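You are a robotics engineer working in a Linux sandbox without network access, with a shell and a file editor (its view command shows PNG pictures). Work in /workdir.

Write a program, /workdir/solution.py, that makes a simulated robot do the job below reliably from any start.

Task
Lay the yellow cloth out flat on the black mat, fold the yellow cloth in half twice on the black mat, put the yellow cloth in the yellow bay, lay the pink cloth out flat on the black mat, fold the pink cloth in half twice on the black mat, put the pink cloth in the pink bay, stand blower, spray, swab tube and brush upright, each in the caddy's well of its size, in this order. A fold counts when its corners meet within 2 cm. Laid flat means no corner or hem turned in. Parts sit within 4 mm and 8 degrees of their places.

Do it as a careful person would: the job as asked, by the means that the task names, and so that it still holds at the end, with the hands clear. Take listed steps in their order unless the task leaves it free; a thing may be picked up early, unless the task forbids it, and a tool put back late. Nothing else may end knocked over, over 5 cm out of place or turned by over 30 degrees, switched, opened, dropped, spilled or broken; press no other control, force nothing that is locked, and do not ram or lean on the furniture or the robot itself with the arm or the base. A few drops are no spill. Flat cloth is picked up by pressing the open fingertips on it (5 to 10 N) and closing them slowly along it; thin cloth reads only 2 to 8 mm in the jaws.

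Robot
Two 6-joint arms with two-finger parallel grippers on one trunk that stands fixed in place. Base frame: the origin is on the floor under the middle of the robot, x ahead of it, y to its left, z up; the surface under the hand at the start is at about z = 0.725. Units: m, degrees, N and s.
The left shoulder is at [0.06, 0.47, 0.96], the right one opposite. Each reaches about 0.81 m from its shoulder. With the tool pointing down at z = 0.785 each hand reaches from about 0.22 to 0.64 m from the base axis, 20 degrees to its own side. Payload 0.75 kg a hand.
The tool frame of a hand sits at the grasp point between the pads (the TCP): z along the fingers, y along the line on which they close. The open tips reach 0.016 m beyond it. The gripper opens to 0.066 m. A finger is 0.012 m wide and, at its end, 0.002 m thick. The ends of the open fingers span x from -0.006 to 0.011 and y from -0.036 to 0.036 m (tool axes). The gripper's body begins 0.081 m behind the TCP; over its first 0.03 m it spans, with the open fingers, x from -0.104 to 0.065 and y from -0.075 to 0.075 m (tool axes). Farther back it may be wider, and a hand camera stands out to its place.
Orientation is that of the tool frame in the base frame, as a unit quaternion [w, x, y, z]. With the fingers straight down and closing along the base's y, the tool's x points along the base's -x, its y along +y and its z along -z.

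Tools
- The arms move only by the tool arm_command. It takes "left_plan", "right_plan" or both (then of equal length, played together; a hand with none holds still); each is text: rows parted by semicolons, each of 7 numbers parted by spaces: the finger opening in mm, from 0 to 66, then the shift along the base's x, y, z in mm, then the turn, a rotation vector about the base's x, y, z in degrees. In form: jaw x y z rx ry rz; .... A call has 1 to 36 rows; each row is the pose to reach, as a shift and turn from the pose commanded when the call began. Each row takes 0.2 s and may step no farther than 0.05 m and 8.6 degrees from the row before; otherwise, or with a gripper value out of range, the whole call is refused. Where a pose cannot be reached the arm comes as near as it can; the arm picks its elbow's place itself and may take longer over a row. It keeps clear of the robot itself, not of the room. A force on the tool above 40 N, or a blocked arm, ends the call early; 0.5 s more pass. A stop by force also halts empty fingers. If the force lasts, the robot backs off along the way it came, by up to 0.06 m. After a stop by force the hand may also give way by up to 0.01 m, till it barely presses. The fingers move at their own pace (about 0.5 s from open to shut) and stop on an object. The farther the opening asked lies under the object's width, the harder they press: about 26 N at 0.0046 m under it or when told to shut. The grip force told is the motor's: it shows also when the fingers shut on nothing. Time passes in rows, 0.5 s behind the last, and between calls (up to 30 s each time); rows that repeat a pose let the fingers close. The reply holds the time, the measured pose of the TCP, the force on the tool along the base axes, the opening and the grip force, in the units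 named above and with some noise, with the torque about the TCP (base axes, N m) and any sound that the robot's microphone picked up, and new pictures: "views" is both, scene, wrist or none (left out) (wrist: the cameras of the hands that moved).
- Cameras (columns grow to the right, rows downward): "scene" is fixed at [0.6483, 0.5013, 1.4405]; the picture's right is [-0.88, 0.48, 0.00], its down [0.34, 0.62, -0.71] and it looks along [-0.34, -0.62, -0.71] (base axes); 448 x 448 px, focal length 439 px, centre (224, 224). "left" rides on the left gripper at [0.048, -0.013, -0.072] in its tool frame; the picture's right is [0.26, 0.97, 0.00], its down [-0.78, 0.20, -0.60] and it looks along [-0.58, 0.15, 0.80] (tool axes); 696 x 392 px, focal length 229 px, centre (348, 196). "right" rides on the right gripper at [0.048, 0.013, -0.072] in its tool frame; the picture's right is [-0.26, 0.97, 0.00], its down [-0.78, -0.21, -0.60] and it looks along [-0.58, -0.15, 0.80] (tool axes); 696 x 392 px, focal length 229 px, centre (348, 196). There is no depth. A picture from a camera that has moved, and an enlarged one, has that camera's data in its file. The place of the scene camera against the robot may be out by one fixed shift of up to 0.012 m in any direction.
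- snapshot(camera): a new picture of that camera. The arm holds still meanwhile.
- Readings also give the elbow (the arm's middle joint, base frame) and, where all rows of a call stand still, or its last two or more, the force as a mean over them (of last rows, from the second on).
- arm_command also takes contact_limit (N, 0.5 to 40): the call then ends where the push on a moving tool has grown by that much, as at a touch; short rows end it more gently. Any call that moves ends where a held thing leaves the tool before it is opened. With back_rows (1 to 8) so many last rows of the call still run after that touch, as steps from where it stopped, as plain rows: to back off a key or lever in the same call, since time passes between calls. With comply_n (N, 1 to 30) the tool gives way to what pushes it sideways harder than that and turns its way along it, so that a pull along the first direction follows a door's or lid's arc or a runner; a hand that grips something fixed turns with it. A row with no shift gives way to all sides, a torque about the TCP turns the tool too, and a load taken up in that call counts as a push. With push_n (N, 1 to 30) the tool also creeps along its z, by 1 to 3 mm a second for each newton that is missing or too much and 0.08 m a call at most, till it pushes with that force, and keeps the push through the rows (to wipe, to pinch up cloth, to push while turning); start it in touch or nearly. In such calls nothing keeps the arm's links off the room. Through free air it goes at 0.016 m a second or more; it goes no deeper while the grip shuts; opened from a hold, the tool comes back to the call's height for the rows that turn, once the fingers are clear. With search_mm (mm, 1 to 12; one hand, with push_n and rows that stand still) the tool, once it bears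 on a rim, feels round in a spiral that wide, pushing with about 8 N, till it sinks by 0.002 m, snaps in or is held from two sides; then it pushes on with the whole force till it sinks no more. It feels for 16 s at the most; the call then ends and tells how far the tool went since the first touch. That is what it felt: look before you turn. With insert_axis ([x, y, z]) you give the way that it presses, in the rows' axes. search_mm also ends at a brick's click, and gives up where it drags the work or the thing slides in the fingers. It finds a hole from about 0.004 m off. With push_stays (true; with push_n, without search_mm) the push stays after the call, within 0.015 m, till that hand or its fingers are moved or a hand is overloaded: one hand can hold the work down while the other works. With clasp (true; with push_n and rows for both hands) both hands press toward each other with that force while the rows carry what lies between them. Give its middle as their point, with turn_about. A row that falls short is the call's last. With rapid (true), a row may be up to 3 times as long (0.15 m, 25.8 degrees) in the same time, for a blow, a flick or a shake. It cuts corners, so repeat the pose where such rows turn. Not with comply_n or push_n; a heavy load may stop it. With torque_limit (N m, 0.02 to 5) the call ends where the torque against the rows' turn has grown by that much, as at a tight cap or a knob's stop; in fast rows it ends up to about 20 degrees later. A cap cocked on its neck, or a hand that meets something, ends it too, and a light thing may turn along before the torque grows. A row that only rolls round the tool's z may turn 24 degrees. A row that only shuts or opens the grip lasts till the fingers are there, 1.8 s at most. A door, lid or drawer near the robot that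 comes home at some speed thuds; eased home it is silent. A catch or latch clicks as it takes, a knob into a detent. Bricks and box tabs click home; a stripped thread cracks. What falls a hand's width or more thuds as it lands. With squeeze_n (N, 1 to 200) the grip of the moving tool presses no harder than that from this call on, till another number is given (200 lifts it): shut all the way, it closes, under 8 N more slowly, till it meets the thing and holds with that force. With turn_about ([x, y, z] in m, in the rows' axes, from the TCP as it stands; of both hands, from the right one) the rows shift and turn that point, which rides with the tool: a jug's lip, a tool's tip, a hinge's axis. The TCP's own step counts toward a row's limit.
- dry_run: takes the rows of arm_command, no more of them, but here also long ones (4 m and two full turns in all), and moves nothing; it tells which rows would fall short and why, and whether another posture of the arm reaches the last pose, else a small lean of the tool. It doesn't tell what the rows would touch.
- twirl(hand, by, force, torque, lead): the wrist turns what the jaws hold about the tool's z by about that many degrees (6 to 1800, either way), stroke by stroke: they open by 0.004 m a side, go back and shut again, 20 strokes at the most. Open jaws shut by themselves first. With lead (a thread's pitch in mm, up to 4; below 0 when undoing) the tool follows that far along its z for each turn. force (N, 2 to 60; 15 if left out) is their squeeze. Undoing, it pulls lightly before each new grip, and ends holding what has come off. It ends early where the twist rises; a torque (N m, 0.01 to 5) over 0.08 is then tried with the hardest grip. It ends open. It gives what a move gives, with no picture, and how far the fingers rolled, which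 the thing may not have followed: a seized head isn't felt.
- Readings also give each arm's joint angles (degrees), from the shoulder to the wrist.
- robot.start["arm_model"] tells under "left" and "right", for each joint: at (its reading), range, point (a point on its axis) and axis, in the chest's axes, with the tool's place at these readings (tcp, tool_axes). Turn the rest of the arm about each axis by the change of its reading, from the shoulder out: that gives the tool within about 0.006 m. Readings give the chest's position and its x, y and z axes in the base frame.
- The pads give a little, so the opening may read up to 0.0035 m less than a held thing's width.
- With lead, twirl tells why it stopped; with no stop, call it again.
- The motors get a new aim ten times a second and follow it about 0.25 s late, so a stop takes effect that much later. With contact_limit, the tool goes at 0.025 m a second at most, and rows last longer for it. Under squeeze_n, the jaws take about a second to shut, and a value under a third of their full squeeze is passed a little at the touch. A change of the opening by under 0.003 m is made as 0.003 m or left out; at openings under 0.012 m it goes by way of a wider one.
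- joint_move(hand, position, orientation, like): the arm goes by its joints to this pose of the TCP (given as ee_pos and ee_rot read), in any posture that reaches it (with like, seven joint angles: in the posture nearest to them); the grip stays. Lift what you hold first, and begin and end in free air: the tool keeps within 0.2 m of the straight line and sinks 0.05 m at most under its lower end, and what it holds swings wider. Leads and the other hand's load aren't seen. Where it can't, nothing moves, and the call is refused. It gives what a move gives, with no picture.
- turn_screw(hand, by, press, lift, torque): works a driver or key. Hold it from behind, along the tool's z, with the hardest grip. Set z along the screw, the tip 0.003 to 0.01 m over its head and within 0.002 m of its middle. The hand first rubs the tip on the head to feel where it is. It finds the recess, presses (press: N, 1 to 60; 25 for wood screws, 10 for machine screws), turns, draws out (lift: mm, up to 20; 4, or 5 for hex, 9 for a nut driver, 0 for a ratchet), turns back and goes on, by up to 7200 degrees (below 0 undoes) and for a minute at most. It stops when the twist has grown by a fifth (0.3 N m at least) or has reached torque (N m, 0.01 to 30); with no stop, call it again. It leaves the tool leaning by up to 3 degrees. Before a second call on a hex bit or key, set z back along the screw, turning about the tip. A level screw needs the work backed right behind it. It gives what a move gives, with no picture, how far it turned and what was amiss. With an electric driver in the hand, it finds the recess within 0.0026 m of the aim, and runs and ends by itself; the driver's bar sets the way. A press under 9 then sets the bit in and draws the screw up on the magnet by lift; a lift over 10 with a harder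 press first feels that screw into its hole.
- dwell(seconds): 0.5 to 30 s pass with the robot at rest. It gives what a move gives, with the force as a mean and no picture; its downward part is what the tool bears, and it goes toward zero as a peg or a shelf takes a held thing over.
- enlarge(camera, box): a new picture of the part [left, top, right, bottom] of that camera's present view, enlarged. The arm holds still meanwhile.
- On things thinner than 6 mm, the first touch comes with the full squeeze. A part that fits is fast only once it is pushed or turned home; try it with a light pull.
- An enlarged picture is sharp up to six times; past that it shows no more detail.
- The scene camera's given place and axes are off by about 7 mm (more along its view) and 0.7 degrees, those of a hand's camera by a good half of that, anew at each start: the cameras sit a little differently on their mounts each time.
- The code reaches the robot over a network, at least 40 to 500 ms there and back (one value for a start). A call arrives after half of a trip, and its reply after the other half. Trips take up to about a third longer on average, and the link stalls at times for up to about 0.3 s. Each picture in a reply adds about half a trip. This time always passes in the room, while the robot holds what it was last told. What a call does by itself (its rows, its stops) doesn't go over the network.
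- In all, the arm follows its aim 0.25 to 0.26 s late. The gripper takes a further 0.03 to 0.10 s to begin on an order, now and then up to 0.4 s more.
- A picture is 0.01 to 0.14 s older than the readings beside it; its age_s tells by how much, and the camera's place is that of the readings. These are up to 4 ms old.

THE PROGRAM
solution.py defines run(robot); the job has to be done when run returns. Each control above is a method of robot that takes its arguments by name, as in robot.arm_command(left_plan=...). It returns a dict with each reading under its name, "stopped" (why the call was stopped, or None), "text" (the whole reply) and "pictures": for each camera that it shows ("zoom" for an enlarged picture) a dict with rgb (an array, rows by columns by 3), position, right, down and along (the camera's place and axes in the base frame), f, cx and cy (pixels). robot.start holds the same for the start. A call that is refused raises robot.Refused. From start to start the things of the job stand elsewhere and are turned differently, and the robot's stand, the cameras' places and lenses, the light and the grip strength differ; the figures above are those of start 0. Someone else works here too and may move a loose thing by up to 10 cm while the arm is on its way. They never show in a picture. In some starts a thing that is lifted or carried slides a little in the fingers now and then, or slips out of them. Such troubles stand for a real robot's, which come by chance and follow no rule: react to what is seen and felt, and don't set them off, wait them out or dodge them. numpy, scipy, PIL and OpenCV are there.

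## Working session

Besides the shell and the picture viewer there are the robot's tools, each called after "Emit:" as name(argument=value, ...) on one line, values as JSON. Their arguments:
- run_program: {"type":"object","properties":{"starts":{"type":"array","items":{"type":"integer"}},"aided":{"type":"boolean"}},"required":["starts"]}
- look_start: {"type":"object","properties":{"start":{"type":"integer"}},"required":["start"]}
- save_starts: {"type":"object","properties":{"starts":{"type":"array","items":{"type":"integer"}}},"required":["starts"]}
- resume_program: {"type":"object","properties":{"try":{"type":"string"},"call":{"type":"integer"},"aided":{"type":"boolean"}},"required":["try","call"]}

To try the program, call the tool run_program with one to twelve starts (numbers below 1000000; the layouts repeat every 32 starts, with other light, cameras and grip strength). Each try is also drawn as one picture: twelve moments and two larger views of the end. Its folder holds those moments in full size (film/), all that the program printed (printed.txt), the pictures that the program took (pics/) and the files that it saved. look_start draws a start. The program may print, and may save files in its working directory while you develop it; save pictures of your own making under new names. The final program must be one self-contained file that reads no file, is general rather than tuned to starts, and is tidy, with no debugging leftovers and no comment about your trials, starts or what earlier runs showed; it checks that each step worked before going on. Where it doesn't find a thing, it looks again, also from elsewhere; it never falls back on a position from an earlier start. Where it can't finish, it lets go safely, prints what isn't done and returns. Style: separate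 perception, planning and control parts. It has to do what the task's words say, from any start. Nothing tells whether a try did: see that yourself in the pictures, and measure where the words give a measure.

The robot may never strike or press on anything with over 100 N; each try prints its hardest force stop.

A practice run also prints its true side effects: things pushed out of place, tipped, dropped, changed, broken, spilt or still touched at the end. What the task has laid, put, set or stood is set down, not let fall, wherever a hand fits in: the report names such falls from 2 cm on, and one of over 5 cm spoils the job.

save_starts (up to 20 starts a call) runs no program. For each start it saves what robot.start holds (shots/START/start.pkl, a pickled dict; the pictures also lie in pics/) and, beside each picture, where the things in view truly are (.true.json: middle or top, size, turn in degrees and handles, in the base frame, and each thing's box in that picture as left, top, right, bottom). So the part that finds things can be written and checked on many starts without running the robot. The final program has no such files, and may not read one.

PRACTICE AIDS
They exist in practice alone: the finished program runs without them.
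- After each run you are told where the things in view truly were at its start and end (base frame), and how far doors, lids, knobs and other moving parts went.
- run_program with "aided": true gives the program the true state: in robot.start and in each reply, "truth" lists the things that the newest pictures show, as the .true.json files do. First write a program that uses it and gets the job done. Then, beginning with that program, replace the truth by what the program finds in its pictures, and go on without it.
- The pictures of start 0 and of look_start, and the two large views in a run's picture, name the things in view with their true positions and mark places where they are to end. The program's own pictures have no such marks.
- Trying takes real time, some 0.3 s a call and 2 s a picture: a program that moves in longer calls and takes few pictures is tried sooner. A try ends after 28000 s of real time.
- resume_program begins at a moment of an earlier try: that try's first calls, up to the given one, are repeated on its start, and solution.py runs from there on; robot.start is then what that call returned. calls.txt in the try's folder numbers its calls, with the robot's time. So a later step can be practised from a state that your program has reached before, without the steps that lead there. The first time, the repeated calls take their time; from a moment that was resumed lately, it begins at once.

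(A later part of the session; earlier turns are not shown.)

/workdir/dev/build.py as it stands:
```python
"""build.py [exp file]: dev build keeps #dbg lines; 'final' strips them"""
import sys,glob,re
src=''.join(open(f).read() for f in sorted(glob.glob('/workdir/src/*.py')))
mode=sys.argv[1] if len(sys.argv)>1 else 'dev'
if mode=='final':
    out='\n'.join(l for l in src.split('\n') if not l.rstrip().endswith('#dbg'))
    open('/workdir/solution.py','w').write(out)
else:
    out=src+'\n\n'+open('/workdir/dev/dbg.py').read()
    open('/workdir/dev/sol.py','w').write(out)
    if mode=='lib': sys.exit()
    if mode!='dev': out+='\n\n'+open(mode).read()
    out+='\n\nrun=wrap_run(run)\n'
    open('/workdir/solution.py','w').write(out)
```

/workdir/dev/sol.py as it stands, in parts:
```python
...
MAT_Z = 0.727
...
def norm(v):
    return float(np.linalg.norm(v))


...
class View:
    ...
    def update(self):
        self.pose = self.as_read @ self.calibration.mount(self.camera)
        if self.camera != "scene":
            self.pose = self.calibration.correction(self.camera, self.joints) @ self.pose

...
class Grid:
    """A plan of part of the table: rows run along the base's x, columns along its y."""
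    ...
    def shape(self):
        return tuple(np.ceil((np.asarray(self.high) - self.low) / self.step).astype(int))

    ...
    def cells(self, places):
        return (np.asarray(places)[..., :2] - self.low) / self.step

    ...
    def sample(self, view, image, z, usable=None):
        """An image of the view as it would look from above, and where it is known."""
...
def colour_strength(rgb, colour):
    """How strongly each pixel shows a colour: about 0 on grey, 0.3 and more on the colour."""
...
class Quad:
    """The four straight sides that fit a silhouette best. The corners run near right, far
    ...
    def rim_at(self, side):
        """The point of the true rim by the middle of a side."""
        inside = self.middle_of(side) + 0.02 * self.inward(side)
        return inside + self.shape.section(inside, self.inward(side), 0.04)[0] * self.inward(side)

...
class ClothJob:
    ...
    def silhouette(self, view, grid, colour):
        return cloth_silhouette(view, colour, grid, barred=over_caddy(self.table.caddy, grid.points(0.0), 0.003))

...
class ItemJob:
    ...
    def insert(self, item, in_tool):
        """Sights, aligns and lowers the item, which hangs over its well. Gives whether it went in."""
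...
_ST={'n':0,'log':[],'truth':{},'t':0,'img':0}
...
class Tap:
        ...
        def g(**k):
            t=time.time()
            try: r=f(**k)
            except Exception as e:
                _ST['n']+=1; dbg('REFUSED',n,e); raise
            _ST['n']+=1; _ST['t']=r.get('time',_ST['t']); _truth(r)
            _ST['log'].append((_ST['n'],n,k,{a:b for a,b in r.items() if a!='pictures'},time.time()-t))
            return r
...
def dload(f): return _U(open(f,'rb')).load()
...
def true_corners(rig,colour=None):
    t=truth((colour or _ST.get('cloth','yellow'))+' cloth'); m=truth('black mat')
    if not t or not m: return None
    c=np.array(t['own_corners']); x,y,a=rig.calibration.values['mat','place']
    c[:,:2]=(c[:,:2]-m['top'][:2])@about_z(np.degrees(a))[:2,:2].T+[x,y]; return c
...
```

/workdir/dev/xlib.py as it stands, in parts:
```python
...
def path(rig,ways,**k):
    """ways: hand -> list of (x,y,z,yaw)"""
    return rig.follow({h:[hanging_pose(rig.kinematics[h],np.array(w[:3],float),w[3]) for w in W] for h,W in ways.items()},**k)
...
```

```bash
cd /workdir; cat src/e_job3.py; cat dev/x22.py dev/x23.py; cat dev/xl2.py; cat dev/t22.py
```

```text
# --------------------------------------------------------------------------------------
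# The job: the cleaning tools
# --------------------------------------------------------------------------------------
class ItemJob:
    """Stands the tools in their wells with the right hand, going by that hand's camera."""

    HAND = "right"
    SPOTS = [(-0.13, -0.17), (0.03, -0.17), (0.19, -0.14)]
    FARTHER_SPOTS = [(-0.05, -0.26), (0.12, -0.26), (0.2, 0.02), (0.08, 0.03), (-0.1, 0.03), (-0.1, 0.22), (0.1, 0.22)]

    def __init__(self, rig):
        self.rig, self.arm = rig, rig.kinematics[self.HAND]
        self.standing, self.seated, self.well = {}, [], None

    @property
    def loose(self):
        return [item for item in ITEMS if item not in self.seated]

    def others(self, item):
        return {other: pose for other, pose in self.standing.items() if other is not item}

    def survey(self, wanted):
        """Looks for all the items that are not yet in their wells. Gives whether the wanted one
        and its well were found."""
        rig, caddy = self.rig, self.rig.calibration.place("caddy")
        items, wells = {}, []
        for count, spot in enumerate(self.SPOTS + self.FARTHER_SPOTS):
            if count >= len(self.SPOTS) and len(items) == len(self.loose) and wells:
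                break
            rig.face(self.HAND, caddy.apply([*spot, 0.0])[:2], 0.1, (0.3, 0.34))
            view = rig.look(self.HAND)
            dsave("items", (view, dict(_ST["truth"])))  #dbg
            for item in self.loose:
                pose, match = ItemFinder(view, item).standing()
                merit = match - norm(pose.p[:2] - view.pose.p[:2]) if match > 0.6 else -1.0
                if merit > items.get(item, (-1.0,))[0]:
                    items[item] = (merit, pose)
            well, clearness = find_well(view, wanted, caddy.apply([wanted.well_x, WELL_ROW, 0.0]), 0.12)
            wells += [(clearness, well)] * (clearness > 0.42)
        self.standing.update({item: pose for item, (_, pose) in items.items()})
        self.well = max(wells, key=lambda entry: entry[0])[1] if wells else None
        dbg("survey", count, {i.name: (round(m, 2), item_error(rig, i, p)) for i, (m, p) in items.items()}, [(round(c, 2), mm(w - caddy.apply([wanted.well_x, WELL_ROW, 0.0])[:2])) for c, w in wells])  #dbg
        return wanted in items and bool(wells)

    def close_view(self, item, *poses):
        """An enlarged view that shows the item at these poses."""
        points = np.concatenate([pose.apply(item.circles(8)).reshape(-1, 3) for pose in poses])
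        return self.rig.look_at(self.HAND, np.concatenate([points + shift for shift in 0.008 * np.concatenate([np.eye(3), -np.eye(3)])]))

    def reach_for(self, item):
        """Brings the open fingers round the item, looking on the way whether all still stands
        where it stood. Gives the holds for taking it up and setting it down, or None."""
        rig, hand = self.rig, self.HAND
        holds = plan_holds(self.arm, item, self.standing[item].p, self.well, self.others(item))
        if holds is None:
            raise Unfinished(f"the {item.name} is out of reach")
        dbg("holds", item.name, [(round(h.yaw), h.lean, round(h.opening)) for h in holds])  #dbg
        hover = holds[0].at(self.standing[item].p).shifted(0.075 * UP)
        if rig.travel({hand: hover}, over=ITEM_TOP + 0.025, jaws={hand: holds[0].opening}, pause=2):
            return None
        view = rig.look(hand)
        pose, match = ItemFinder(view, item).standing_near(self.standing[item].p, 0.012)
        seen = {other: ItemFinder(view, other).standing() for other in self.loose if other is not item}
        dimg("hover", outlined(view, item, pose)); dsave("hover", (view, self.standing[item], dict(_ST["truth"])))  #dbg
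        dbg("hover", round(match, 2), mm(pose.p - self.standing[item].p), {i.name: (round(f, 2), p and item_error(rig, i, p)) for i, (p, f) in seen.items()})  #dbg
        if match < 0.6 or any(sure > 0.75 and (other not in self.standing or norm(place.p - self.standing[other].p) > 0.015)
                               for other, (place, sure) in seen.items()):
            return None
        self.standing[item] = pose
        rig.follow({hand: holds[0].at(pose.p).shifted(0.075 * UP)}, pause=1)
        rig.settle([hand], 0.002, 2)
        if rig.follow({hand: holds[0].at(pose.p)}, speed=0.08, pause=1):
            return None
        rig.settle([hand], 0.0015, 3)
        return holds

    def take(self, item, hold):
        """Shuts the fingers on the item. Gives its pose in the tool's frame, or None."""
        rig, hand = self.rig, self.HAND
        for _ in range(2):
            view = self.close_view(item, self.standing[item])
            pose, match = ItemFinder(view, item).standing_near(self.standing[item].p, 0.006)
            off = hold.at(pose.p).p - rig.pose(hand).p
            dimg("round", outlined(view, item, pose)); dsave("round", (view, self.standing[item], dict(_ST["truth"])))  #dbg
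            dbg("round", round(match, 2), mm(off), item_error(rig, item, pose))  #dbg
            if match < 0.5 or norm(off) > 0.012:
                return None
            self.standing[item] = pose
            if norm(off[:2]) < 0.0025:
                break
            rig.follow({hand: hold.at(pose.p)}, pause=1)
            rig.settle([hand], 0.0015, 2)
        in_tool = rig.pose(hand).inverse() @ pose
        rig.grip({hand: 2000 * item.radii.max() + 4}, rows=2)
        rig.grip({hand: 0.0}, squeeze_n=item.squeeze)
        rig.grip({hand: 0.0}, rows=2)
        state(rig, [hand], "shut")  #dbg
        in_tool.p[1] -= in_tool.apply(item.grip_height * UP)[1]
        return in_tool if self.holds(item) else None

    def holds(self, item):
        return abs(self.rig.width(self.HAND) - 2 * item.radii.max() + 0.002) < 0.007

    def sight(self, item, in_tool):
        """Looks past the held item at its well. Gives the item's pose in the tool's frame, or None."""
        tool = self.rig.pose(self.HAND)
        view = self.close_view(item, tool @ in_tool, upright(self.well, CADDY_TOP - 0.01))
        pose, match = ItemFinder(view, item).held_near(tool @ in_tool, tool)
        well, clearness = find_well(view, item, self.well, 0.012, view.free(2) & ~Figure(view, item, pose).mask(view.rgb.shape, margin=2))
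        dimg("over", outlined(view, item, pose, well)); dsave("over", (view, tool @ in_tool, self.well, dict(_ST["truth"])))  #dbg
        dbg("over", "match %.2f clear %.2f" % (match, clearness), "slid", mm(pose.p - (tool @ in_tool).p), "tilt", np.round(57.3 * pose.R[:2, 2], 1), "well", mm(well - self.well), "off", mm(pose.p - at_height(well, CADDY_TOP)), item_truth(item))  #dbg
        if match < 0.72:
            return None
        self.well = well if clearness > 0.13 else self.well
        return tool.inverse() @ pose

    def pose_for(self, in_tool, foot):
        """The tool's pose that has the held item stand at a place, set upright if it leans much."""
        held = self.rig.pose(self.HAND) @ in_tool
        lean = np.cross(held.R[:, 2], UP)
        return Pose(foot, turn(lean * (norm(lean) > np.radians(4))) @ held.R) @ in_tool.inverse()

    def home_in(self, in_tool):
        """Brings the item's foot just over the well's rim. Each try comes the same way, so that
        the joints' friction holds the hand back alike and can be trimmed away."""
        rig, hand = self.rig, self.HAND
        goal = self.pose_for(in_tool, at_height(self.well, CADDY_TOP + 0.005))
        for _ in range(5):
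            rig.follow({hand: [run_up(self.arm, goal), goal]}, speed=0.04, pause=2)
            miss = (goal @ in_tool).p - (rig.pose(hand) @ in_tool).p
            dbg("home", mm(miss), np.round(57.3 * rig.miss(hand)[3:], 1))  #dbg
            if norm(miss[:2]) < 0.0008 and abs(miss[2]) < 0.003:
                break
            rig.trim[hand][:3] += 0.85 * miss

    def lower(self, in_tool):
        """Lowers the aligned item into its well. Gives whether it went in."""
        rig, hand = self.rig, self.HAND
        foot = (rig.pose(hand) @ in_tool).p[2]
        depth = min(foot - WELL_FLOOR, rig.pose(hand).tip[2] - CADDY_TOP - 0.003)
        entry = foot - CADDY_TOP + 0.008
        for step, slack in ((entry, 0.004), (depth - entry, 0.008)):
            stop = rig.shift({hand: -step * UP}, speed=0.03, pause=2)
            dbg("lower", mm(step), "miss", mm(rig.miss(hand)[:3]), rig.force(hand).round(1), mm(rig.width(hand)))  #dbg
            if stop or rig.miss(hand)[2] < -slack:
                return False
        return True

    def insert(self, item, in_tool):
        """Sights, aligns and lowers the item, which hangs over its well. Gives whether it went in."""
        rig, hand = self.rig, self.HAND
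        for attempt in range(4):
            if attempt:
                aside = at_height(0.012 * direction(120 * attempt), 0.0)
                rig.shift({hand: (SIGHTING_HEIGHT - (rig.aim[hand] @ in_tool).p[2]) * UP}, speed=0.05)
                rig.shift({hand: at_height(self.well - (rig.aim[hand] @ in_tool).p[:2], 0.0) + aside}, speed=0.05, pause=2)
            if not self.holds(item):
                return False
            seen = self.sight(item, in_tool)
            if seen:
                in_tool = seen
                self.home_in(in_tool)
                dbg("homed", item_truth(item))  #dbg
                if self.lower(in_tool) and self.holds(item):
                    return True
        return False

    def release(self, opening):
        rig, hand = self.rig, self.HAND
        rig.grip({hand: min(1000 * rig.width(hand), FULL_OPEN)})
        rig.grip({hand: max(opening, rig.jaw[hand])}, rows=3)
        rig.follow({hand: within_reach(self.arm, rig.aim[hand].shifted(0.075 * UP))}, speed=0.08, pause=1)

    def put_back(self, item, hold, path):
        """Takes the item back the way it came and sets it down where it stood."""
        rig, hand = self.rig, self.HAND
        dbg("PUT BACK")  #dbg
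        if self.holds(item):
            rig.shift({hand: max(0.0, path[-1].p[2] - rig.aim[hand].p[2]) * UP}, speed=0.05)
            rig.follow({hand: path[::-1]}, speed=0.12)
            rig.follow({hand: hold.at(self.standing[item].p)}, speed=0.05, pause=1, contact_limit=12)
        self.release(hold.opening)

    def is_seated(self, item):
        """Whether the item stands on the floor of its well."""
        top = item.above(CADDY_TOP - WELL_FLOOR)
        for attempt in range(2):
            if attempt:
                self.rig.face(self.HAND, self.well, 0.05, (0.24, 0.28))
            view = self.close_view(item, upright(self.well, WELL_FLOOR))
            (pose, match), (_, on_rim) = (ItemFinder(view, top).standing_near(self.well, 0.004, z) for z in (WELL_FLOOR, CADDY_TOP))
            dimg("seated", outlined(view, top, pose)); dsave("seated", (view, self.well, dict(_ST["truth"])))  #dbg
            dbg("seated", round(match, 2), round(on_rim, 2), mm(pose.p[:2] - self.well), item_truth(item))  #dbg
            if match > max(0.55, on_rim):
                return True
        return False

    def stand(self, item):
        rig, hand = self.rig, self.HAND
        for _ in range(6):
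            holds = self.survey(item) and self.reach_for(item)
            in_tool = holds and self.take(item, holds[0])
            path = in_tool and carrying_path(self.arm, *holds, self.standing[item].p, at_height(self.well, 0.0), self.others(item))
            if not path:
                dbg("NOT TAKEN")  #dbg
                self.release(holds[0].opening if holds else 0.0)
                continue
            rig.follow({hand: path[:1]}, speed=0.08)
            stop = rig.follow({hand: path[1:]}, speed=0.12, pause=2)
            state(rig, [hand], "carried %s at %.3f" % (stop, path[0].p[2] - item.grip_height))  #dbg
            if stop or not self.insert(item, in_tool):
                self.put_back(item, holds[0], path)
                continue
            self.release(holds[1].opening)
            if self.is_seated(item):
                self.seated.append(item)
                self.standing[item] = upright(self.well, WELL_FLOOR)
                return
        raise Unfinished(f"the {item.name} could not be stood in its well")
def run(robot):
    rig=Rig(robot); calibrate(rig)
    for colour in ('yellow','pink'):
        try: ClothJob(rig,colour).do()
        except Unfinished as e: dbg('UNFINISHED',e); break
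def run(robot):
    rig=Rig(robot); calibrate(rig); job=ItemJob(rig)
    try:
        for item in ITEMS: checkpoint(job,item.colour); job.stand(item)
    except Unfinished as e: dbg('UNFINISHED',e)
import glob
def load(robot,run,call,name):
    job=restore(f'/workdir/runs/{run}/ck/{call:03d}{name}.pkl',robot); _ST['cloth']=job.colour
    view,grid,T=dload(f'/workdir/runs/{run}/d/{call:03d}_see.pkl')
    shape=job.silhouette(view,grid,job.colour); shape.view=view
    return job,job.rig,Quad(shape)
def graze(rig,targets,name,hand='right',eye=None,yaw=90,half=0.04):
    """low views of places, from the right of the mat"""
    mid=np.mean(targets,axis=0); eye=at_height([mid[0],min(t[1] for t in targets)-0.07],0.775) if eye is None else eye
    rig.travel({**REST,hand:tip_pose(eye,tool_axes(yaw,42))},over=0.85,jaws={hand:66.0},pause=2)
    for k,t in enumerate(targets):
        v=rig.look_at(hand,at_height(t,MAT_Z)+np.array(list(itertools.product((-half,half),(-.02,half),(0,0.015)))))
        dsave(f'{name}{k}',v); im=np.clip(v.rgb[::-1,::-1]*(220/np.percentile(v.rgb.max(2),95)),0,255).astype(np.uint8)
        dimg(f'{name}{k}',cv2.resize(im,(500,int(500*im.shape[0]/im.shape[1])),interpolation=cv2.INTER_AREA))
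"""corners by layer through the stages"""
import sys,glob,ast; sys.path.insert(0,'/workdir/dev')
from sol import *; from sol import _ST
def f(v): return '(%3d,%3d,%2d)'%tuple(np.round(1000*np.array(v)))
for r in sys.argv[1:]:
 for d in sorted(glob.glob('/workdir/runs/'+r+'*')):
  cks=sorted(glob.glob(d+'/ck/*.pkl')); S={}
  for ck in cks:
    n=ck.split('/')[-1]; call,name=n[:3],n[3:-4]; job,_,T=dload(ck); _ST['truth'].update(T); c=true_corners(job.rig,job.colour)
    if name=='flat':
        m=c.mean(0); k=lambda sx,sy: int(np.argmax((c-m)[:,:2]@[sx,sy])); order=[k(-1,1),k(1,1),k(1,-1),k(-1,-1)]; c=c[order]
        print(d.split('/')[-1][:3],d.split('start')[1].ljust(3),job.colour[0],'sides',[int(1000*norm(c[i]-c[i-1])) for i in (1,3,2,0)],end=' ')
    else:
        c=c[order]
        if name=='strip': print('L',f(c[1]-c[0]),'R',f(c[2]-c[3]),end=' ')
        else:
            w=max(norm((a-b)[:2]) for a in c for b in c)
            print('|',name[:3],*([f(c[i]-c[0]) for i in (1,2,3)] if w<0.05 else []),'%2.0f'%(1000*w),end='\n' if name=='bay' else ' ')
```

```bash
cd /workdir; ls runs | grep -c 057; ls runs/057*/d/*lift2.png; grep -h "lift2" runs/057*/dbg.txt | cut -c1-120; python3 dev/t22.py 057; cat dev/seq.py
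```

```text
8
runs/057_start401/d/209_lift2.png
runs/057_start401/d/423_lift2.png
runs/057_start402/d/200_lift2.png
runs/057_start402/d/377_lift2.png
runs/057_start403/d/184_lift2.png
runs/057_start403/d/356_lift2.png
runs/057_start404/d/201_lift2.png
runs/057_start404/d/314_lift2.png
runs/057_start405/d/257_lift2.png
runs/057_start405/d/419_lift2.png
runs/057_start409/d/322_lift2.png
runs/057_start409/d/491_lift2.png
runs/057_start410/d/316_lift2.png
runs/057_start410/d/513_lift2.png
[209 350s] lift2 {'right': ([417, -184, 756], [-0.1, -0.7, -1.8], 2.5)}
[423 729s] lift2 {'right': ([499, -192, 753], [-2.0, -1.3, -1.2], 2.5)}
[200 350s] lift2 {'right': ([356, -245, 756], [0.4, 0.3, -1.8], 4.0)}
[377 672s] lift2 {'right': ([445, -249, 755], [0.5, 0.1, -2.0], 2.2)}
[184 317s] lift2 {'right': ([398, -197, 754], [1.0, -1.5, -1.9], 2.3)}
[356 628s] lift2 {'right': ([483, -199, 755], [-0.2, -0.6, -1.4], 2.3)}
[201 336s] lift2 {'right': ([408, -199, 757], [-1.1, -1.2, -1.6], 2.1)}
[314 530s] lift2 {'right': ([491, -196, 752], [-0.3, -0.7, -0.8], 3.2)}
[257 424s] lift2 {'right': ([348, -250, 756], [0.3, -0.1, -1.7], 2.6)}
[419 700s] lift2 {'right': ([440, -249, 755], [0.5, -0.8, -1.2], 2.2)}
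[322 589s] lift2 {'right': ([361, -247, 758], [-0.4, -0.3, -1.8], 2.0)}
[491 891s] lift2 {'right': ([455, -246, 754], [0.0, -0.2, -2.0], 1.7)}
[316 650s] lift2 {'right': ([348, -209, 756], [-0.3, -0.8, -1.8], 9.0)}
[513 1060s] lift2 {'right': ([447, -199, 752], [-0.7, 0.3, -1.7], 1.6)}
057 401 y sides [238, 241, 246, 254] L (-16,  3, 4) R (-15, 14,-10) | pac (-18,  6, 2) (-24,  5,16) ( -4,  6,10) 25 | bay (-19,  7, 2) (-26,  1,19) (  3, -6, 4) 30
057 401 p sides [254, 229, 246, 253] L ( 14,-24, 7) R (-24,-16, 7) | pac 130 | bay 121
057 402 y sides [255, 243, 252, 251] L (  4,  4, 7) R (  5,  5, 1) | pac (  1,  7, 2) ( -8, 19, 6) (-16, 16,13) 23 | bay (  1,  4, 3) ( -8, 10, 7) ( -9,  0, 6) 13
057 402 p sides [241, 252, 252, 248] L (-14, 15,-7) R (  5, 18,13) | pac (-21, 19,-5) ( -3, -2, 2) (-10,  0,15) 28 | bay (-22, 15,-7) ( -4,-14,-3) ( -4,-16, 9) 36
057 403 y sides [252, 248, 254, 253] L (  5,-17, 3) R (-20,-12,-11) | pac 170 | bay 153
057 403 p sides [247, 257, 254, 252] L ( -5, -4,15) R (  2, -1, 9) | pac ( -2,  1, 2) (  3,  7, 2) (  1, -6,13) 13 | bay ( -2,  1, 2) (  3,  1, 3) (  3,-14,13) 16
057 404 y sides [253, 239, 251, 253] L (  5,-18, 3) R (-16,-18,-15) | pac 191 | bay 154
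057 404 p sides [256, 250, 253, 252] L (  1,  0, 3) R (  3,  2,10) | pac ( -1,  2, 2) ( -2, 23, 0) ( -5, 19,13) 23 | bay (  1,  4, 2) (  3, 17, 2) (  2, 13,14) 17
057 405 y sides [254, 255, 239, 250] L (  4, -2, 2) R (  6,  6, 1) | pac (  3,  0, 4) (  0,  1, 5) (-15,  2, 6) 18 | bay (  2, -2, 4) ( -4, -6,-7) ( -8, -8,-6) 12
057 405 p sides [252, 248, 255, 253] L ( 16,  0,15) R (-19,-12,-12) | pac ( 15,  2,10) ( -8, 20, 5) ( 16,  0, 9) 31 | bay (  5,-13, 9) (-17, -4, 8) ( 14,-35, 1) 44
057 409 y sides [234, 254, 250, 254] L (  5,-18,-5) R (-28,-17, 0) | pac 199 | bay 169
057 409 p sides [256, 247, 254, 255] L ( 14, 13, 7) R (  6,  2, 1) | pac 160 | bay 139
057 410 y sides [251, 245, 249, 256] L (  1,-10, 1) R (-19, -5, 7) | pac 171 | bay 148
057 410 p sides [253, 251, 251, 254] L (  1,  2, 6) R ( 11,  7, 9) | pac 152 | bay 159
"""seq.py size cols imgpat RUN... : pictures of each run in sequence, wrapped"""
import cv2,glob,numpy as np,sys,re
H=int(sys.argv[1]); cols=int(sys.argv[2]); rows=[]
for n in sys.argv[4:]:
  for r in sorted(glob.glob(f'/workdir/runs/{n}*')):
    ims=[]
    for f in sorted(glob.glob(r+'/d/*.png')):
        if not re.search(sys.argv[3],f.split('/')[-1]): continue
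        im=cv2.imread(f); m=min(im.shape[:2]); im=im[(im.shape[0]-m)//2:,(im.shape[1]-m)//2:][:m,:m]; im=cv2.resize(im,(H,H),interpolation=cv2.INTER_AREA)
        cv2.putText(im,r.split('start')[-1]+' '+f.split('/')[-1][:-4],(2,11),0,0.4,(255,255,0),1); ims.append(im)
    if len(ims)<=cols//2: rows+=ims
    else:
        while len(rows)%cols: rows.append(np.zeros((H,H,3),np.uint8))
        rows+=ims
while len(rows)%cols: rows.append(np.zeros((H,H,3),np.uint8))
cv2.imwrite('/workdir/view/a.png',np.vstack([np.hstack(rows[i:i+cols]) for i in range(0,len(rows),cols)]))
```

```bash
cd /workdir; cat src/a_geometry.py | sed -n 1,100p; grep -n "class View" -A62 src/b_perception.py; grep -n "class Grid" -A30 src/b_perception.py; grep -n "def colour_strength" -A16 src/b_perception.py
```

```text
"""Lays out, folds and stows two cloths, then stands four tools in the caddy's wells.

Parts: geometry and kinematics, perception, planning, control, and the job itself.
All places are in the base frame (m), corrected by a calibration that the program
makes at the start from the outlines of the mat and the bays.
"""
import itertools
import re
from dataclasses import dataclass, field, replace

import cv2
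import numpy as np
from scipy import ndimage
from scipy.optimize import least_squares
from scipy.spatial.transform import Rotation

HANDS = ("left", "right")

# Sizes of the things of the job.
TABLE_Z = 0.725
MAT_Z = 0.727
MAT_SIZE = np.array([0.3085, 0.3285])
CLOTH_Z = 0.729
BAY_Z = 0.7295
BAY_PITCH = 0.168
BAY_FRAME_INSIDE = 0.135
CADDY_BOX = np.array([[-0.17, -0.138], [0.17, 0.086]])
CADDY_TOP = 0.753
CLOTH_SIDE = 0.254

# Sizes of the gripper.
TIP_REACH = 0.016
FULL_OPEN = 66.0
# The hand as balls (x, y, z in the tool frame, radius).
HAND_BALLS = np.array([(0, 0, -0.01, 0.03), (0, -0.025, -0.055, 0.03), (0, 0.025, -0.055, 0.03), (0, -0.05, -0.1, 0.035),
                       (0, 0.05, -0.1, 0.035), (-0.075, 0, -0.105, 0.038), (-0.03, 0, -0.11, 0.04), (0.04, 0, -0.09, 0.03),
                       (0, 0, -0.15, 0.045), (0, 0, -0.21, 0.045)])


# --------------------------------------------------------------------------------------
# Geometry and kinematics
# --------------------------------------------------------------------------------------
UP = np.array([0.0, 0.0, 1.0])


def norm(v):
    return float(np.linalg.norm(v))


def unit(v):
    v = np.asarray(v, float)
    return v / max(norm(v), 1e-12)


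def at_height(xy, z):
    return np.array([xy[0], xy[1], z], float)


def heading(v):
    return float(np.degrees(np.arctan2(v[1], v[0])))


def direction(degrees):
    return np.array([np.cos(np.radians(degrees)), np.sin(np.radians(degrees))])


def left_of(v):
    return np.array([-v[1], v[0]])


def wrap(degrees, period=360.0):
    return (degrees + period / 2) % period - period / 2


def turn(vector):
    """Rotation matrix of a rotation vector in radians."""
    return cv2.Rodrigues(np.asarray(vector, float))[0]


def turn_vector(matrix):
    return Rotation.from_matrix(matrix).as_rotvec()


def about_z(degrees):
    return turn([0, 0, np.radians(degrees)])


def about_y(degrees):
    return turn([0, np.radians(degrees), 0])


def tool_axes(yaw, lean=0.0, lean_toward=None):
    """Fingers down, the camera looking toward heading `yaw`, the fingers closing across
    it; the tips then lean by `lean` degrees toward that heading or another one."""
    toward = yaw if lean_toward is None else lean_toward
    return about_z(toward) @ about_y(-lean) @ about_z(yaw - toward) @ about_y(180)


@dataclass
class Pose:
45:class View:
46-    """A picture with its camera's calibrated pose (x right, y down, z along the view)."""
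47-
48-    def __init__(self, picture, camera, calibration, reading):
49-        self.rgb, self.camera, self.calibration = picture["rgb"], camera, calibration
50-        self.f, self.centre = picture["f"], np.array([picture["cx"], picture["cy"]]) - 0.5
51-        self.as_read = camera_pose(picture)
52-        if camera != "scene":
53-            self.joints, self.opening = joint_angles(reading, camera), reading[camera + "_width"]
54-        self.update()
55-
56-    def update(self):
57-        self.pose = self.as_read @ self.calibration.mount(self.camera)
58-        if self.camera != "scene":
59-            self.pose = self.calibration.correction(self.camera, self.joints) @ self.pose
60-
61-    def project(self, points, pose=None):
62-        """Pixels and depths of points."""
63-        pose = pose or self.pose
64-        local = (np.asarray(points) - pose.p) @ pose.R
65-        return self.centre + self.f * local[..., :2] / np.maximum(local[..., 2:], 1e-3), local[..., 2]
66-
67-    def rays(self, pixels):
68-        flat = (np.asarray(pixels, float) - self.centre) / self.f
69-        return np.concatenate([flat, np.ones_like(flat[..., :1])], axis=-1) @ self.pose.R.T
70-
71-    def on_level(self, pixels, z):
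72-        rays = self.rays(pixels)
73-        return self.pose.p + rays * (z - self.pose.p[2]) / np.minimum(rays[..., 2:], -1e-3)
74-
75-    def free(self, margin=4):
76-        """Mask of the pixels that the hand's own fingers do not cover."""
77-        covered = np.zeros(self.rgb.shape[:2], np.uint8)
78-        if self.camera != "scene":
79-            camera = self.calibration.camera_in_tool(self.camera)
80-            for side in (-1, 1):
81-                for section in zip(FINGER_SECTIONS, FINGER_SECTIONS[1:]):
82-                    corners = np.array([(x, side * (self.opening / 2 + y), z) for z, xs, ys in section
83-                                        for x in xs for y in ys])
84-                    shares = np.linspace(0, 1, 9)[:, None, None, None]
85-                    pixels, depth = self.project((corners[:, None] * shares + corners * (1 - shares)).reshape(-1, 3), camera)
86-                    if (depth > 0.004).any():
87-                        cv2.fillConvexPoly(covered, cv2.convexHull(pixels[depth > 0.004].astype(np.int32)), 1)
88-            covered = cv2.dilate(covered, cv2.getStructuringElement(cv2.MORPH_ELLIPSE, (2 * margin + 1,) * 2))
89-        return covered == 0
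90-
91-
92-# Cross-sections of a finger: z, the span in x and the span outward from its pad (tool axes).
93-FINGER_SECTIONS = [(0.0165, (-0.0065, 0.0065), (0.0, 0.003)), (-0.042, (-0.020, 0.019), (0.0, 0.022)),
94-                   (-0.048, (-0.03, 0.026), (0.0, 0.024)), (-0.060, (-0.04, 0.033), (0.0, 0.024)),
95-                   (-0.081, (-0.06, 0.033), (0.0, 0.024))]
96-
97-
98-def joint_angles(reading, hand):
99-    return np.radians(reading[hand + "_joint angles"])[Kinematics.MOVING]
100-
101-
102-def camera_pose(picture):
103-    axes = np.stack([picture["right"], picture["down"], picture["along"]], axis=1)
104-    return Pose(np.array(picture["position"], float), Rotation.from_matrix(axes).as_matrix())
105-
106-
107-def read_pose(reading, hand):
113:class Grid:
114-    """A plan of part of the table: rows run along the base's x, columns along its y."""
115-
116-    low: np.ndarray
117-    high: np.ndarray
118-    step: float
119-
120-    @property
121-    def shape(self):
122-        return tuple(np.ceil((np.asarray(self.high) - self.low) / self.step).astype(int))
123-
124-    def places(self, cells):
125-        return self.low + np.asarray(cells, float) * self.step
126-
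127-    def cells(self, places):
128-        return (np.asarray(places)[..., :2] - self.low) / self.step
129-
130-    def points(self, z):
131-        flat = self.places(np.moveaxis(np.indices(self.shape), 0, -1))
132-        return np.concatenate([flat, np.broadcast_to(z, self.shape)[..., None]], axis=-1)
133-
134-    def sample(self, view, image, z, usable=None):
135-        """An image of the view as it would look from above, and where it is known."""
136-        pixels, depth = view.project(self.points(z))
137-        pixels = pixels.astype(np.float32)
138-        usable = view.free() if usable is None else usable
139-        known = cv2.remap(usable.astype(np.uint8), pixels, None, cv2.INTER_NEAREST) > 0
140-        return cv2.remap(image, pixels, None, cv2.INTER_LINEAR, borderMode=cv2.BORDER_REPLICATE), known & (depth > 0.02)
141-
142-
143-def colour_strength(rgb, colour):
143:def colour_strength(rgb, colour):
144-    """How strongly each pixel shows a colour: about 0 on grey, 0.3 and more on the colour."""
145-    r, g, b = np.moveaxis(cv2.GaussianBlur(rgb.astype(np.float32), (0, 0), 0.7), -1, 0)
146-    excess = {"yellow": np.minimum(g - b - 0.25 * r, 3 * (g - 0.55 * r)) * 0.7,
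147-              "pink": np.minimum(r - g - 0.08 * r, 4 * (b - g) + 0.35 * r),
148-              "green": np.minimum(g - r, 2 * (g - b)) - 0.1 * g,
149-              "blue": np.minimum(b - r - 0.15 * b, 3 * (b - g) + 0.1 * b),
150-              "orange": np.minimum(np.minimum(r - b - 0.4 * r, 3 * (0.68 * r - g)), 3 * (g - b) - 0.2 * r),
151-              "red": np.minimum(1.5 * (0.64 * r - np.maximum(g, b)), 3 * (b - g) + 0.6 * r)}[colour]
152-    return excess / (np.maximum(np.maximum(r, g), b) + 15)
153-
154-
155-def brightness(rgb):
156-    return np.log(cv2.GaussianBlur(rgb.astype(np.float32).mean(axis=2), (0, 0), 0.7) + 10)
157-
158-
159-@dataclass
```

```bash
cd /workdir; cat > dev/t24.py <<'E'
"""lift2 peeks rectified on the mat plane round the place where the edge lay"""
import sys,glob; sys.path.insert(0,'/workdir/dev')
from sol import *; from sol import _ST
ims=[]
for r in sys.argv[1:]:
 for f in sorted(glob.glob('/workdir/runs/'+r+'*/d/*lift2.png')):
    im=cv2.imread(f); im=cv2.resize(im,(300,220)); cv2.putText(im,f.split('start')[1][:3]+' '+f.split('/')[-1][:3],(2,14),0,0.5,(255,255,0),1); ims.append(im)
while len(ims)%5: ims.append(ims[0]*0)
cv2.imwrite('/workdir/view/a.png',np.vstack([np.hstack(ims[i:i+5]) for i in range(0,len(ims),5)]))
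E
python3 dev/build.py lib; python3 dev/t24.py 057
```

```text
(no output)
```

View /workdir/view/a.png

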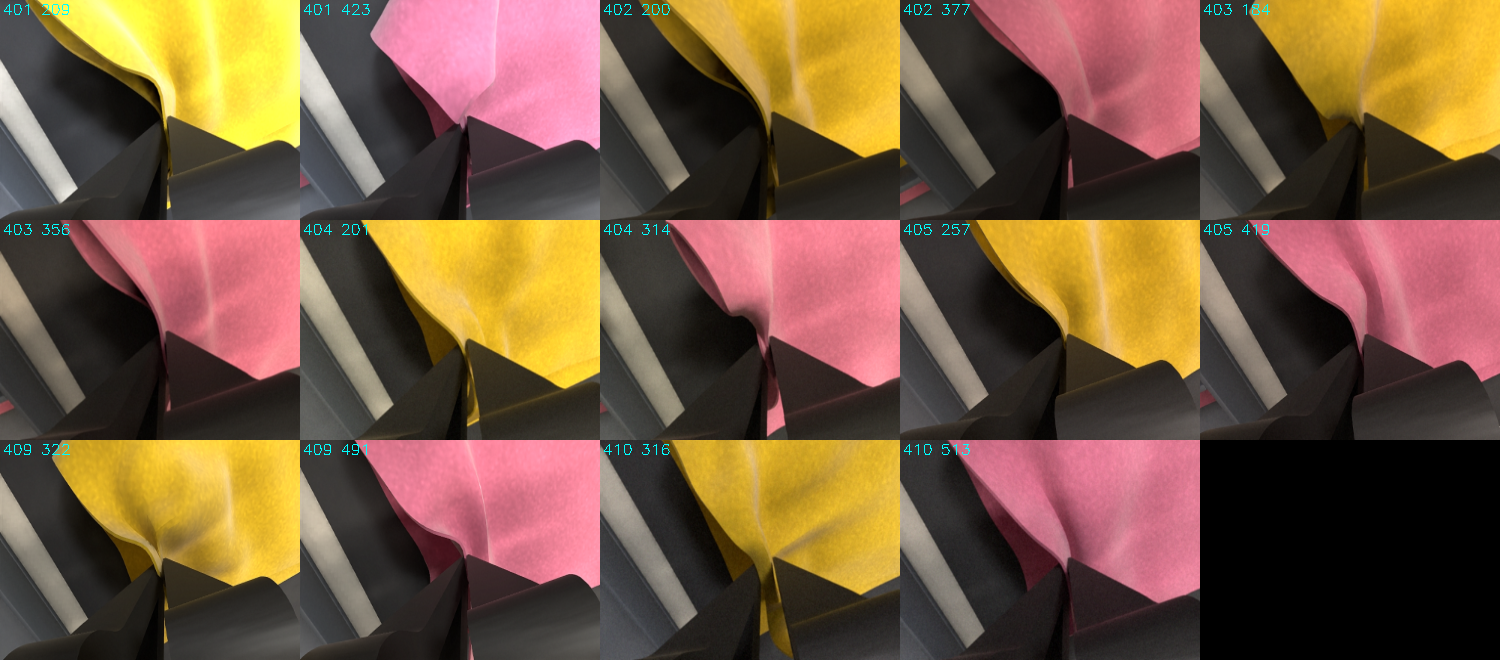

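```bash
cd /workdir; cat > dev/t24.py <<'E'
"""lift2 peeks rectified on the mat plane round the place where the edge lay"""
import sys,glob; sys.path.insert(0,'/workdir/dev')
from sol import *; from sol import _ST
ims=[]
for r in sys.argv[1:]:
 for f in sorted(glob.glob('/workdir/runs/'+r+'*/d/*lift2.pkl')):
    d=f.split('/d/')[0]; n=int(f.split('/')[-1][:3])
    ck=[c for c in sorted(glob.glob(d+'/ck/*strip.pkl')) if int(c.split('/')[-1][:3])<n][-1]; job,call,_=dload(ck)
    view,grid,T=dload(f'{d}/d/{call:03d}_see.pkl'); q=Quad(job.silhouette(view,grid,job.colour)); v=dload(f)
    e=q.rim_at(0); g=Grid(e-[0.04,0.02],e+[0.07,0.05],0.0004)
    im,k=g.sample(v,v.rgb,MAT_Z); im=np.clip(im*1.6,0,255).astype(np.uint8); im[~k]=(0,0,90)
    s,_=g.sample(v,colour_strength(v.rgb,job.colour),MAT_Z)
    im[(s>0.15)&k&(np.indices(k.shape).sum(0)%8==0)]=(0,255,0)
    for p in q.shape.rim[::2]: cv2.circle(im,tuple(int(x) for x in g.cells(p)[::-1]),1,(255,255,255),-1)
    cv2.circle(im,tuple(int(x) for x in g.cells(e)[::-1]),4,(255,0,0),-1)
    im=im[::-1,::-1,::-1].copy(); cv2.putText(im,f.split('start')[1][:3]+' '+f.split('/')[-1][:3],(2,14),0,0.5,(255,255,0),1); ims.append(im)
while len(ims)%7: ims.append(ims[0]*0)
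cv2.imwrite('/workdir/view/a.png',np.vstack([np.hstack(ims[i:i+7]) for i in range(0,len(ims),7)]))
E
python3 dev/t24.py 057
```

```text
Traceback (most recent call last):
  File "/workdir/dev/t24.py", line 18, in <module>
    cv2.imwrite('/workdir/view/a.png',np.vstack([np.hstack(ims[i:i+7]) for i in range(0,len(ims),7)]))
                                                 ~~~~~~~~~^^^^^^^^^^^^
ValueError: all the input array dimensions except for the concatenation axis must match exactly, but along dimension 0, the array at index 0 has size 275 and the array at index 5 has size 276
```

View /workdir/view/a.png

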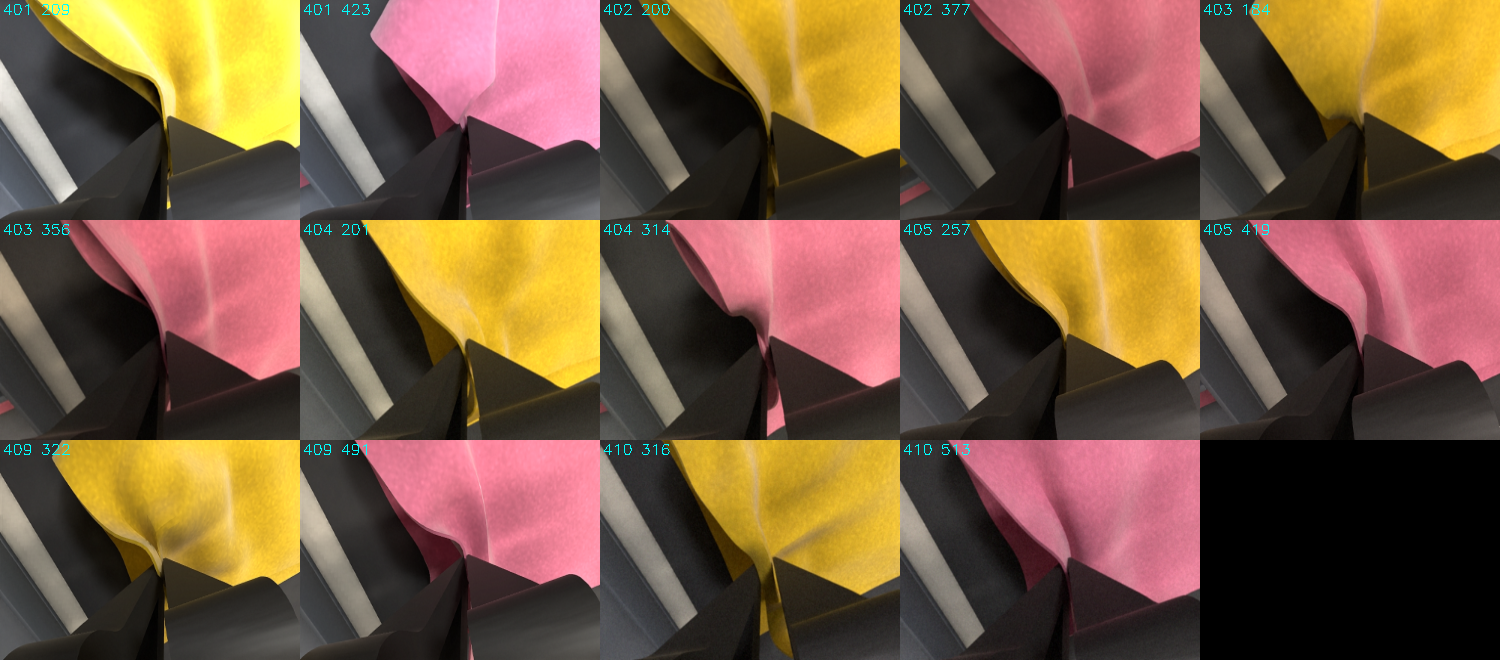

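```bash
cd /workdir; sed -i 's/im=im\[::-1,::-1,::-1\].copy()/im=im[:274,:174][::-1,::-1,::-1].copy()/' dev/t24.py; python3 dev/t24.py 057
```

```text
(no output)
```

View /workdir/view/a.png

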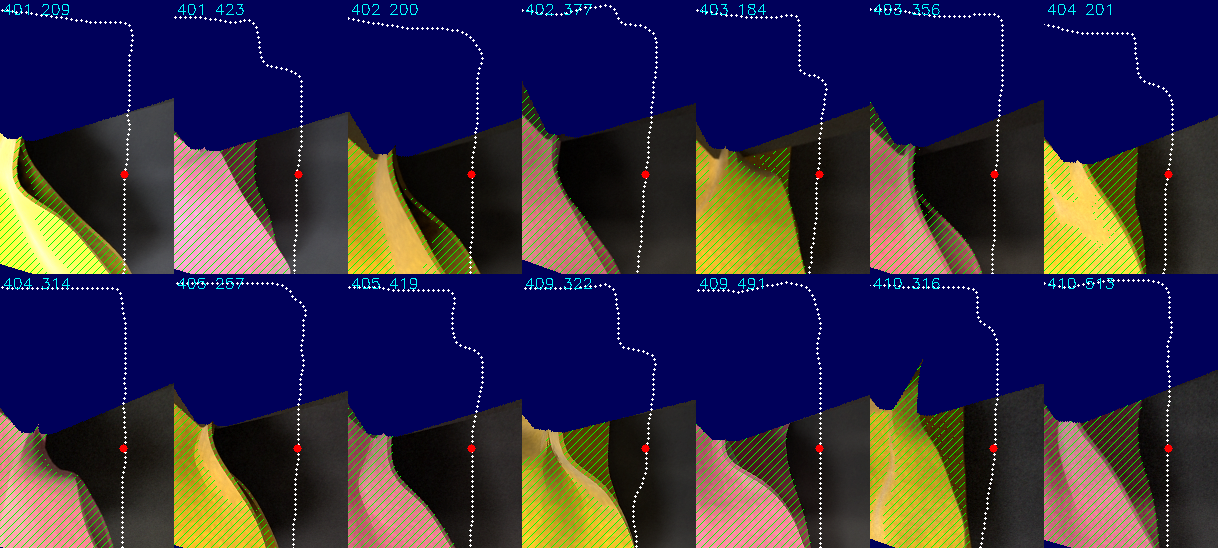

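```bash
cd /workdir; cat > dev/t25.py <<'E'
"""silhouette measures of strips/packets against true mismatch"""
import sys,glob; sys.path.insert(0,'/workdir/dev')
from sol import *; from sol import _ST
kind=sys.argv[1]; rows=[]
for r in sys.argv[2:]:
 for ck in sorted(glob.glob('/workdir/runs/'+r+'*/ck/*'+kind+'.pkl')):
    d=ck.split('/ck/')[0]; job,call,T=dload(ck); _ST['truth'].update(T); c=true_corners(job.rig,job.colour)
    view,grid,T=dload(f'{d}/d/{call:03d}_see.pkl'); q=Quad(job.silhouette(view,grid,job.colour)); S=q.shape
    D=sorted((norm((c[i]-c[j])[:2]),i,j) for i in range(4) for j in range(i))
    if kind=='strip':
        _,i,j=D[0]; k,l=[m for m in range(4) if m not in (i,j)]; w=norm((c[k]-c[l])[:2])
    else: w=D[-1][0]
    box=sorted(cv2.minAreaRect((1000*S.rim).astype(np.float32))[1])
    rows.append((w,'%s %3s %03d %s worst %3.0f box %.0fx%.0f len %s fill %.3f dent %2.0f bulge %2.0f blunt %s skew %2.0f'%(d.split('/')[-1][:3],d.split('start')[1],call,job.colour[0],1000*w,*box,np.round(1000*q.lengths).astype(int),S.area*1e6/box[0]/box[1],1000*q.dent,1000*q.bulge,np.round(1000*q.blunts).astype(int),1000*q.skew)))
for w,s in sorted(rows): print(s)
E
python3 dev/t25.py strip 050 057
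```

```text
057 404 302 p worst   4 box 135x262 len [131 262 134 257] fill 0.980 dent  1 bulge  1 blunt [2 4 5 1] skew  1
050  20 155 y worst   5 box 133x264 len [125 261 131 257] fill 0.958 dent  2 bulge  4 blunt [1 6 3 3] skew  8
050  22 130 y worst   6 box 133x261 len [129 263 127 255] fill 0.963 dent  3 bulge  4 blunt [0 7 7 1] skew  4
057 403 345 p worst   6 box 134x265 len [131 263 128 258] fill 0.963 dent  3 bulge  4 blunt [1 4 5 1] skew  3
050  25 132 y worst   6 box 132x263 len [129 264 129 255] fill 0.976 dent  2 bulge  2 blunt [0 5 5 1] skew  2
057 402 190 y worst   7 box 136x267 len [129 264 130 251] fill 0.931 dent  6 bulge  4 blunt [ 3 10  3  2] skew  2
050  26 222 y worst   7 box 134x263 len [132 264 129 254] fill 0.960 dent  9 bulge  3 blunt [0 8 7 0] skew  2
050  18 317 y worst   8 box 134x264 len [127 263 133 248] fill 0.940 dent  9 bulge  4 blunt [ 0  7 12  0] skew  2
057 405 244 y worst   8 box 132x262 len [132 256 130 255] fill 0.972 dent 10 bulge  2 blunt [2 7 4 1] skew 11
057 410 504 p worst  13 box 136x264 len [135 261 132 256] fill 0.972 dent  2 bulge  2 blunt [2 3 1 2] skew  5
050  19 262 p worst  15 box 136x269 len [130 264 134 252] fill 0.936 dent  4 bulge  4 blunt [0 6 1 0] skew  0
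050  23 341 p worst  17 box 135x272 len [131 273 130 260] fill 0.943 dent  8 bulge  3 blunt [ 3  4 19  1] skew  3
050  23 129 y worst  18 box 132x267 len [127 265 131 256] fill 0.961 dent  2 bulge  4 blunt [ 5  8 10  1] skew  4
050  25 326 p worst  18 box 133x266 len [129 267 127 255] fill 0.947 dent  2 bulge  4 blunt [ 1  4 13  1] skew  4
050  19 147 y worst  19 box 134x262 len [129 260 132 257] fill 0.969 dent  3 bulge  4 blunt [1 5 6 2] skew  5
050  20 292 p worst  19 box 136x264 len [132 262 129 258] fill 0.960 dent  3 bulge  4 blunt [1 2 6 2] skew  3
057 409 480 p worst  19 box 139x265 len [133 265 136 257] fill 0.962 dent  2 bulge  2 blunt [2 5 0 3] skew  8
057 410 306 y worst  20 box 132x266 len [130 269 129 256] fill 0.967 dent  2 bulge  2 blunt [ 4 12  4  4] skew  5
057 401 198 y worst  21 box 142x263 len [140 263 134 253] fill 0.944 dent  6 bulge  3 blunt [ 0 10 11  0] skew  7
057 402 367 p worst  21 box 138x274 len [133 276 129 257] fill 0.926 dent  4 bulge  9 blunt [ 3 10 14  0] skew  3
050  18 676 p worst  21 box 136x262 len [133 262 133 254] fill 0.966 dent  3 bulge  2 blunt [ 0 14  3  1] skew  2
057 405 412 p worst  22 box 136x269 len [133 270 130 256] fill 0.943 dent  2 bulge  4 blunt [ 1 12  8  4] skew  4
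050  26 415 p worst  23 box 136x276 len [133 276 126 256] fill 0.915 dent  8 bulge  8 blunt [ 3 12 17  1] skew  5
050  22 295 p worst  23 box 134x266 len [129 265 133 254] fill 0.958 dent  1 bulge  2 blunt [ 0 11  3  1] skew  5
057 403 171 y worst  23 box 140x271 len [135 272 129 254] fill 0.915 dent  5 bulge  7 blunt [ 1 14  7  2] skew  2
057 404 193 y worst  24 box 139x273 len [133 275 129 254] fill 0.911 dent 14 bulge  8 blunt [ 1 20  8  1] skew  3
057 401 414 p worst  29 box 136x277 len [131 280 130 255] fill 0.919 dent  3 bulge  5 blunt [ 0 20 14  1] skew  4
057 409 310 y worst  33 box 138x275 len [135 278 124 254] fill 0.904 dent 14 bulge  5 blunt [ 1 20  4  2] skew 11
```

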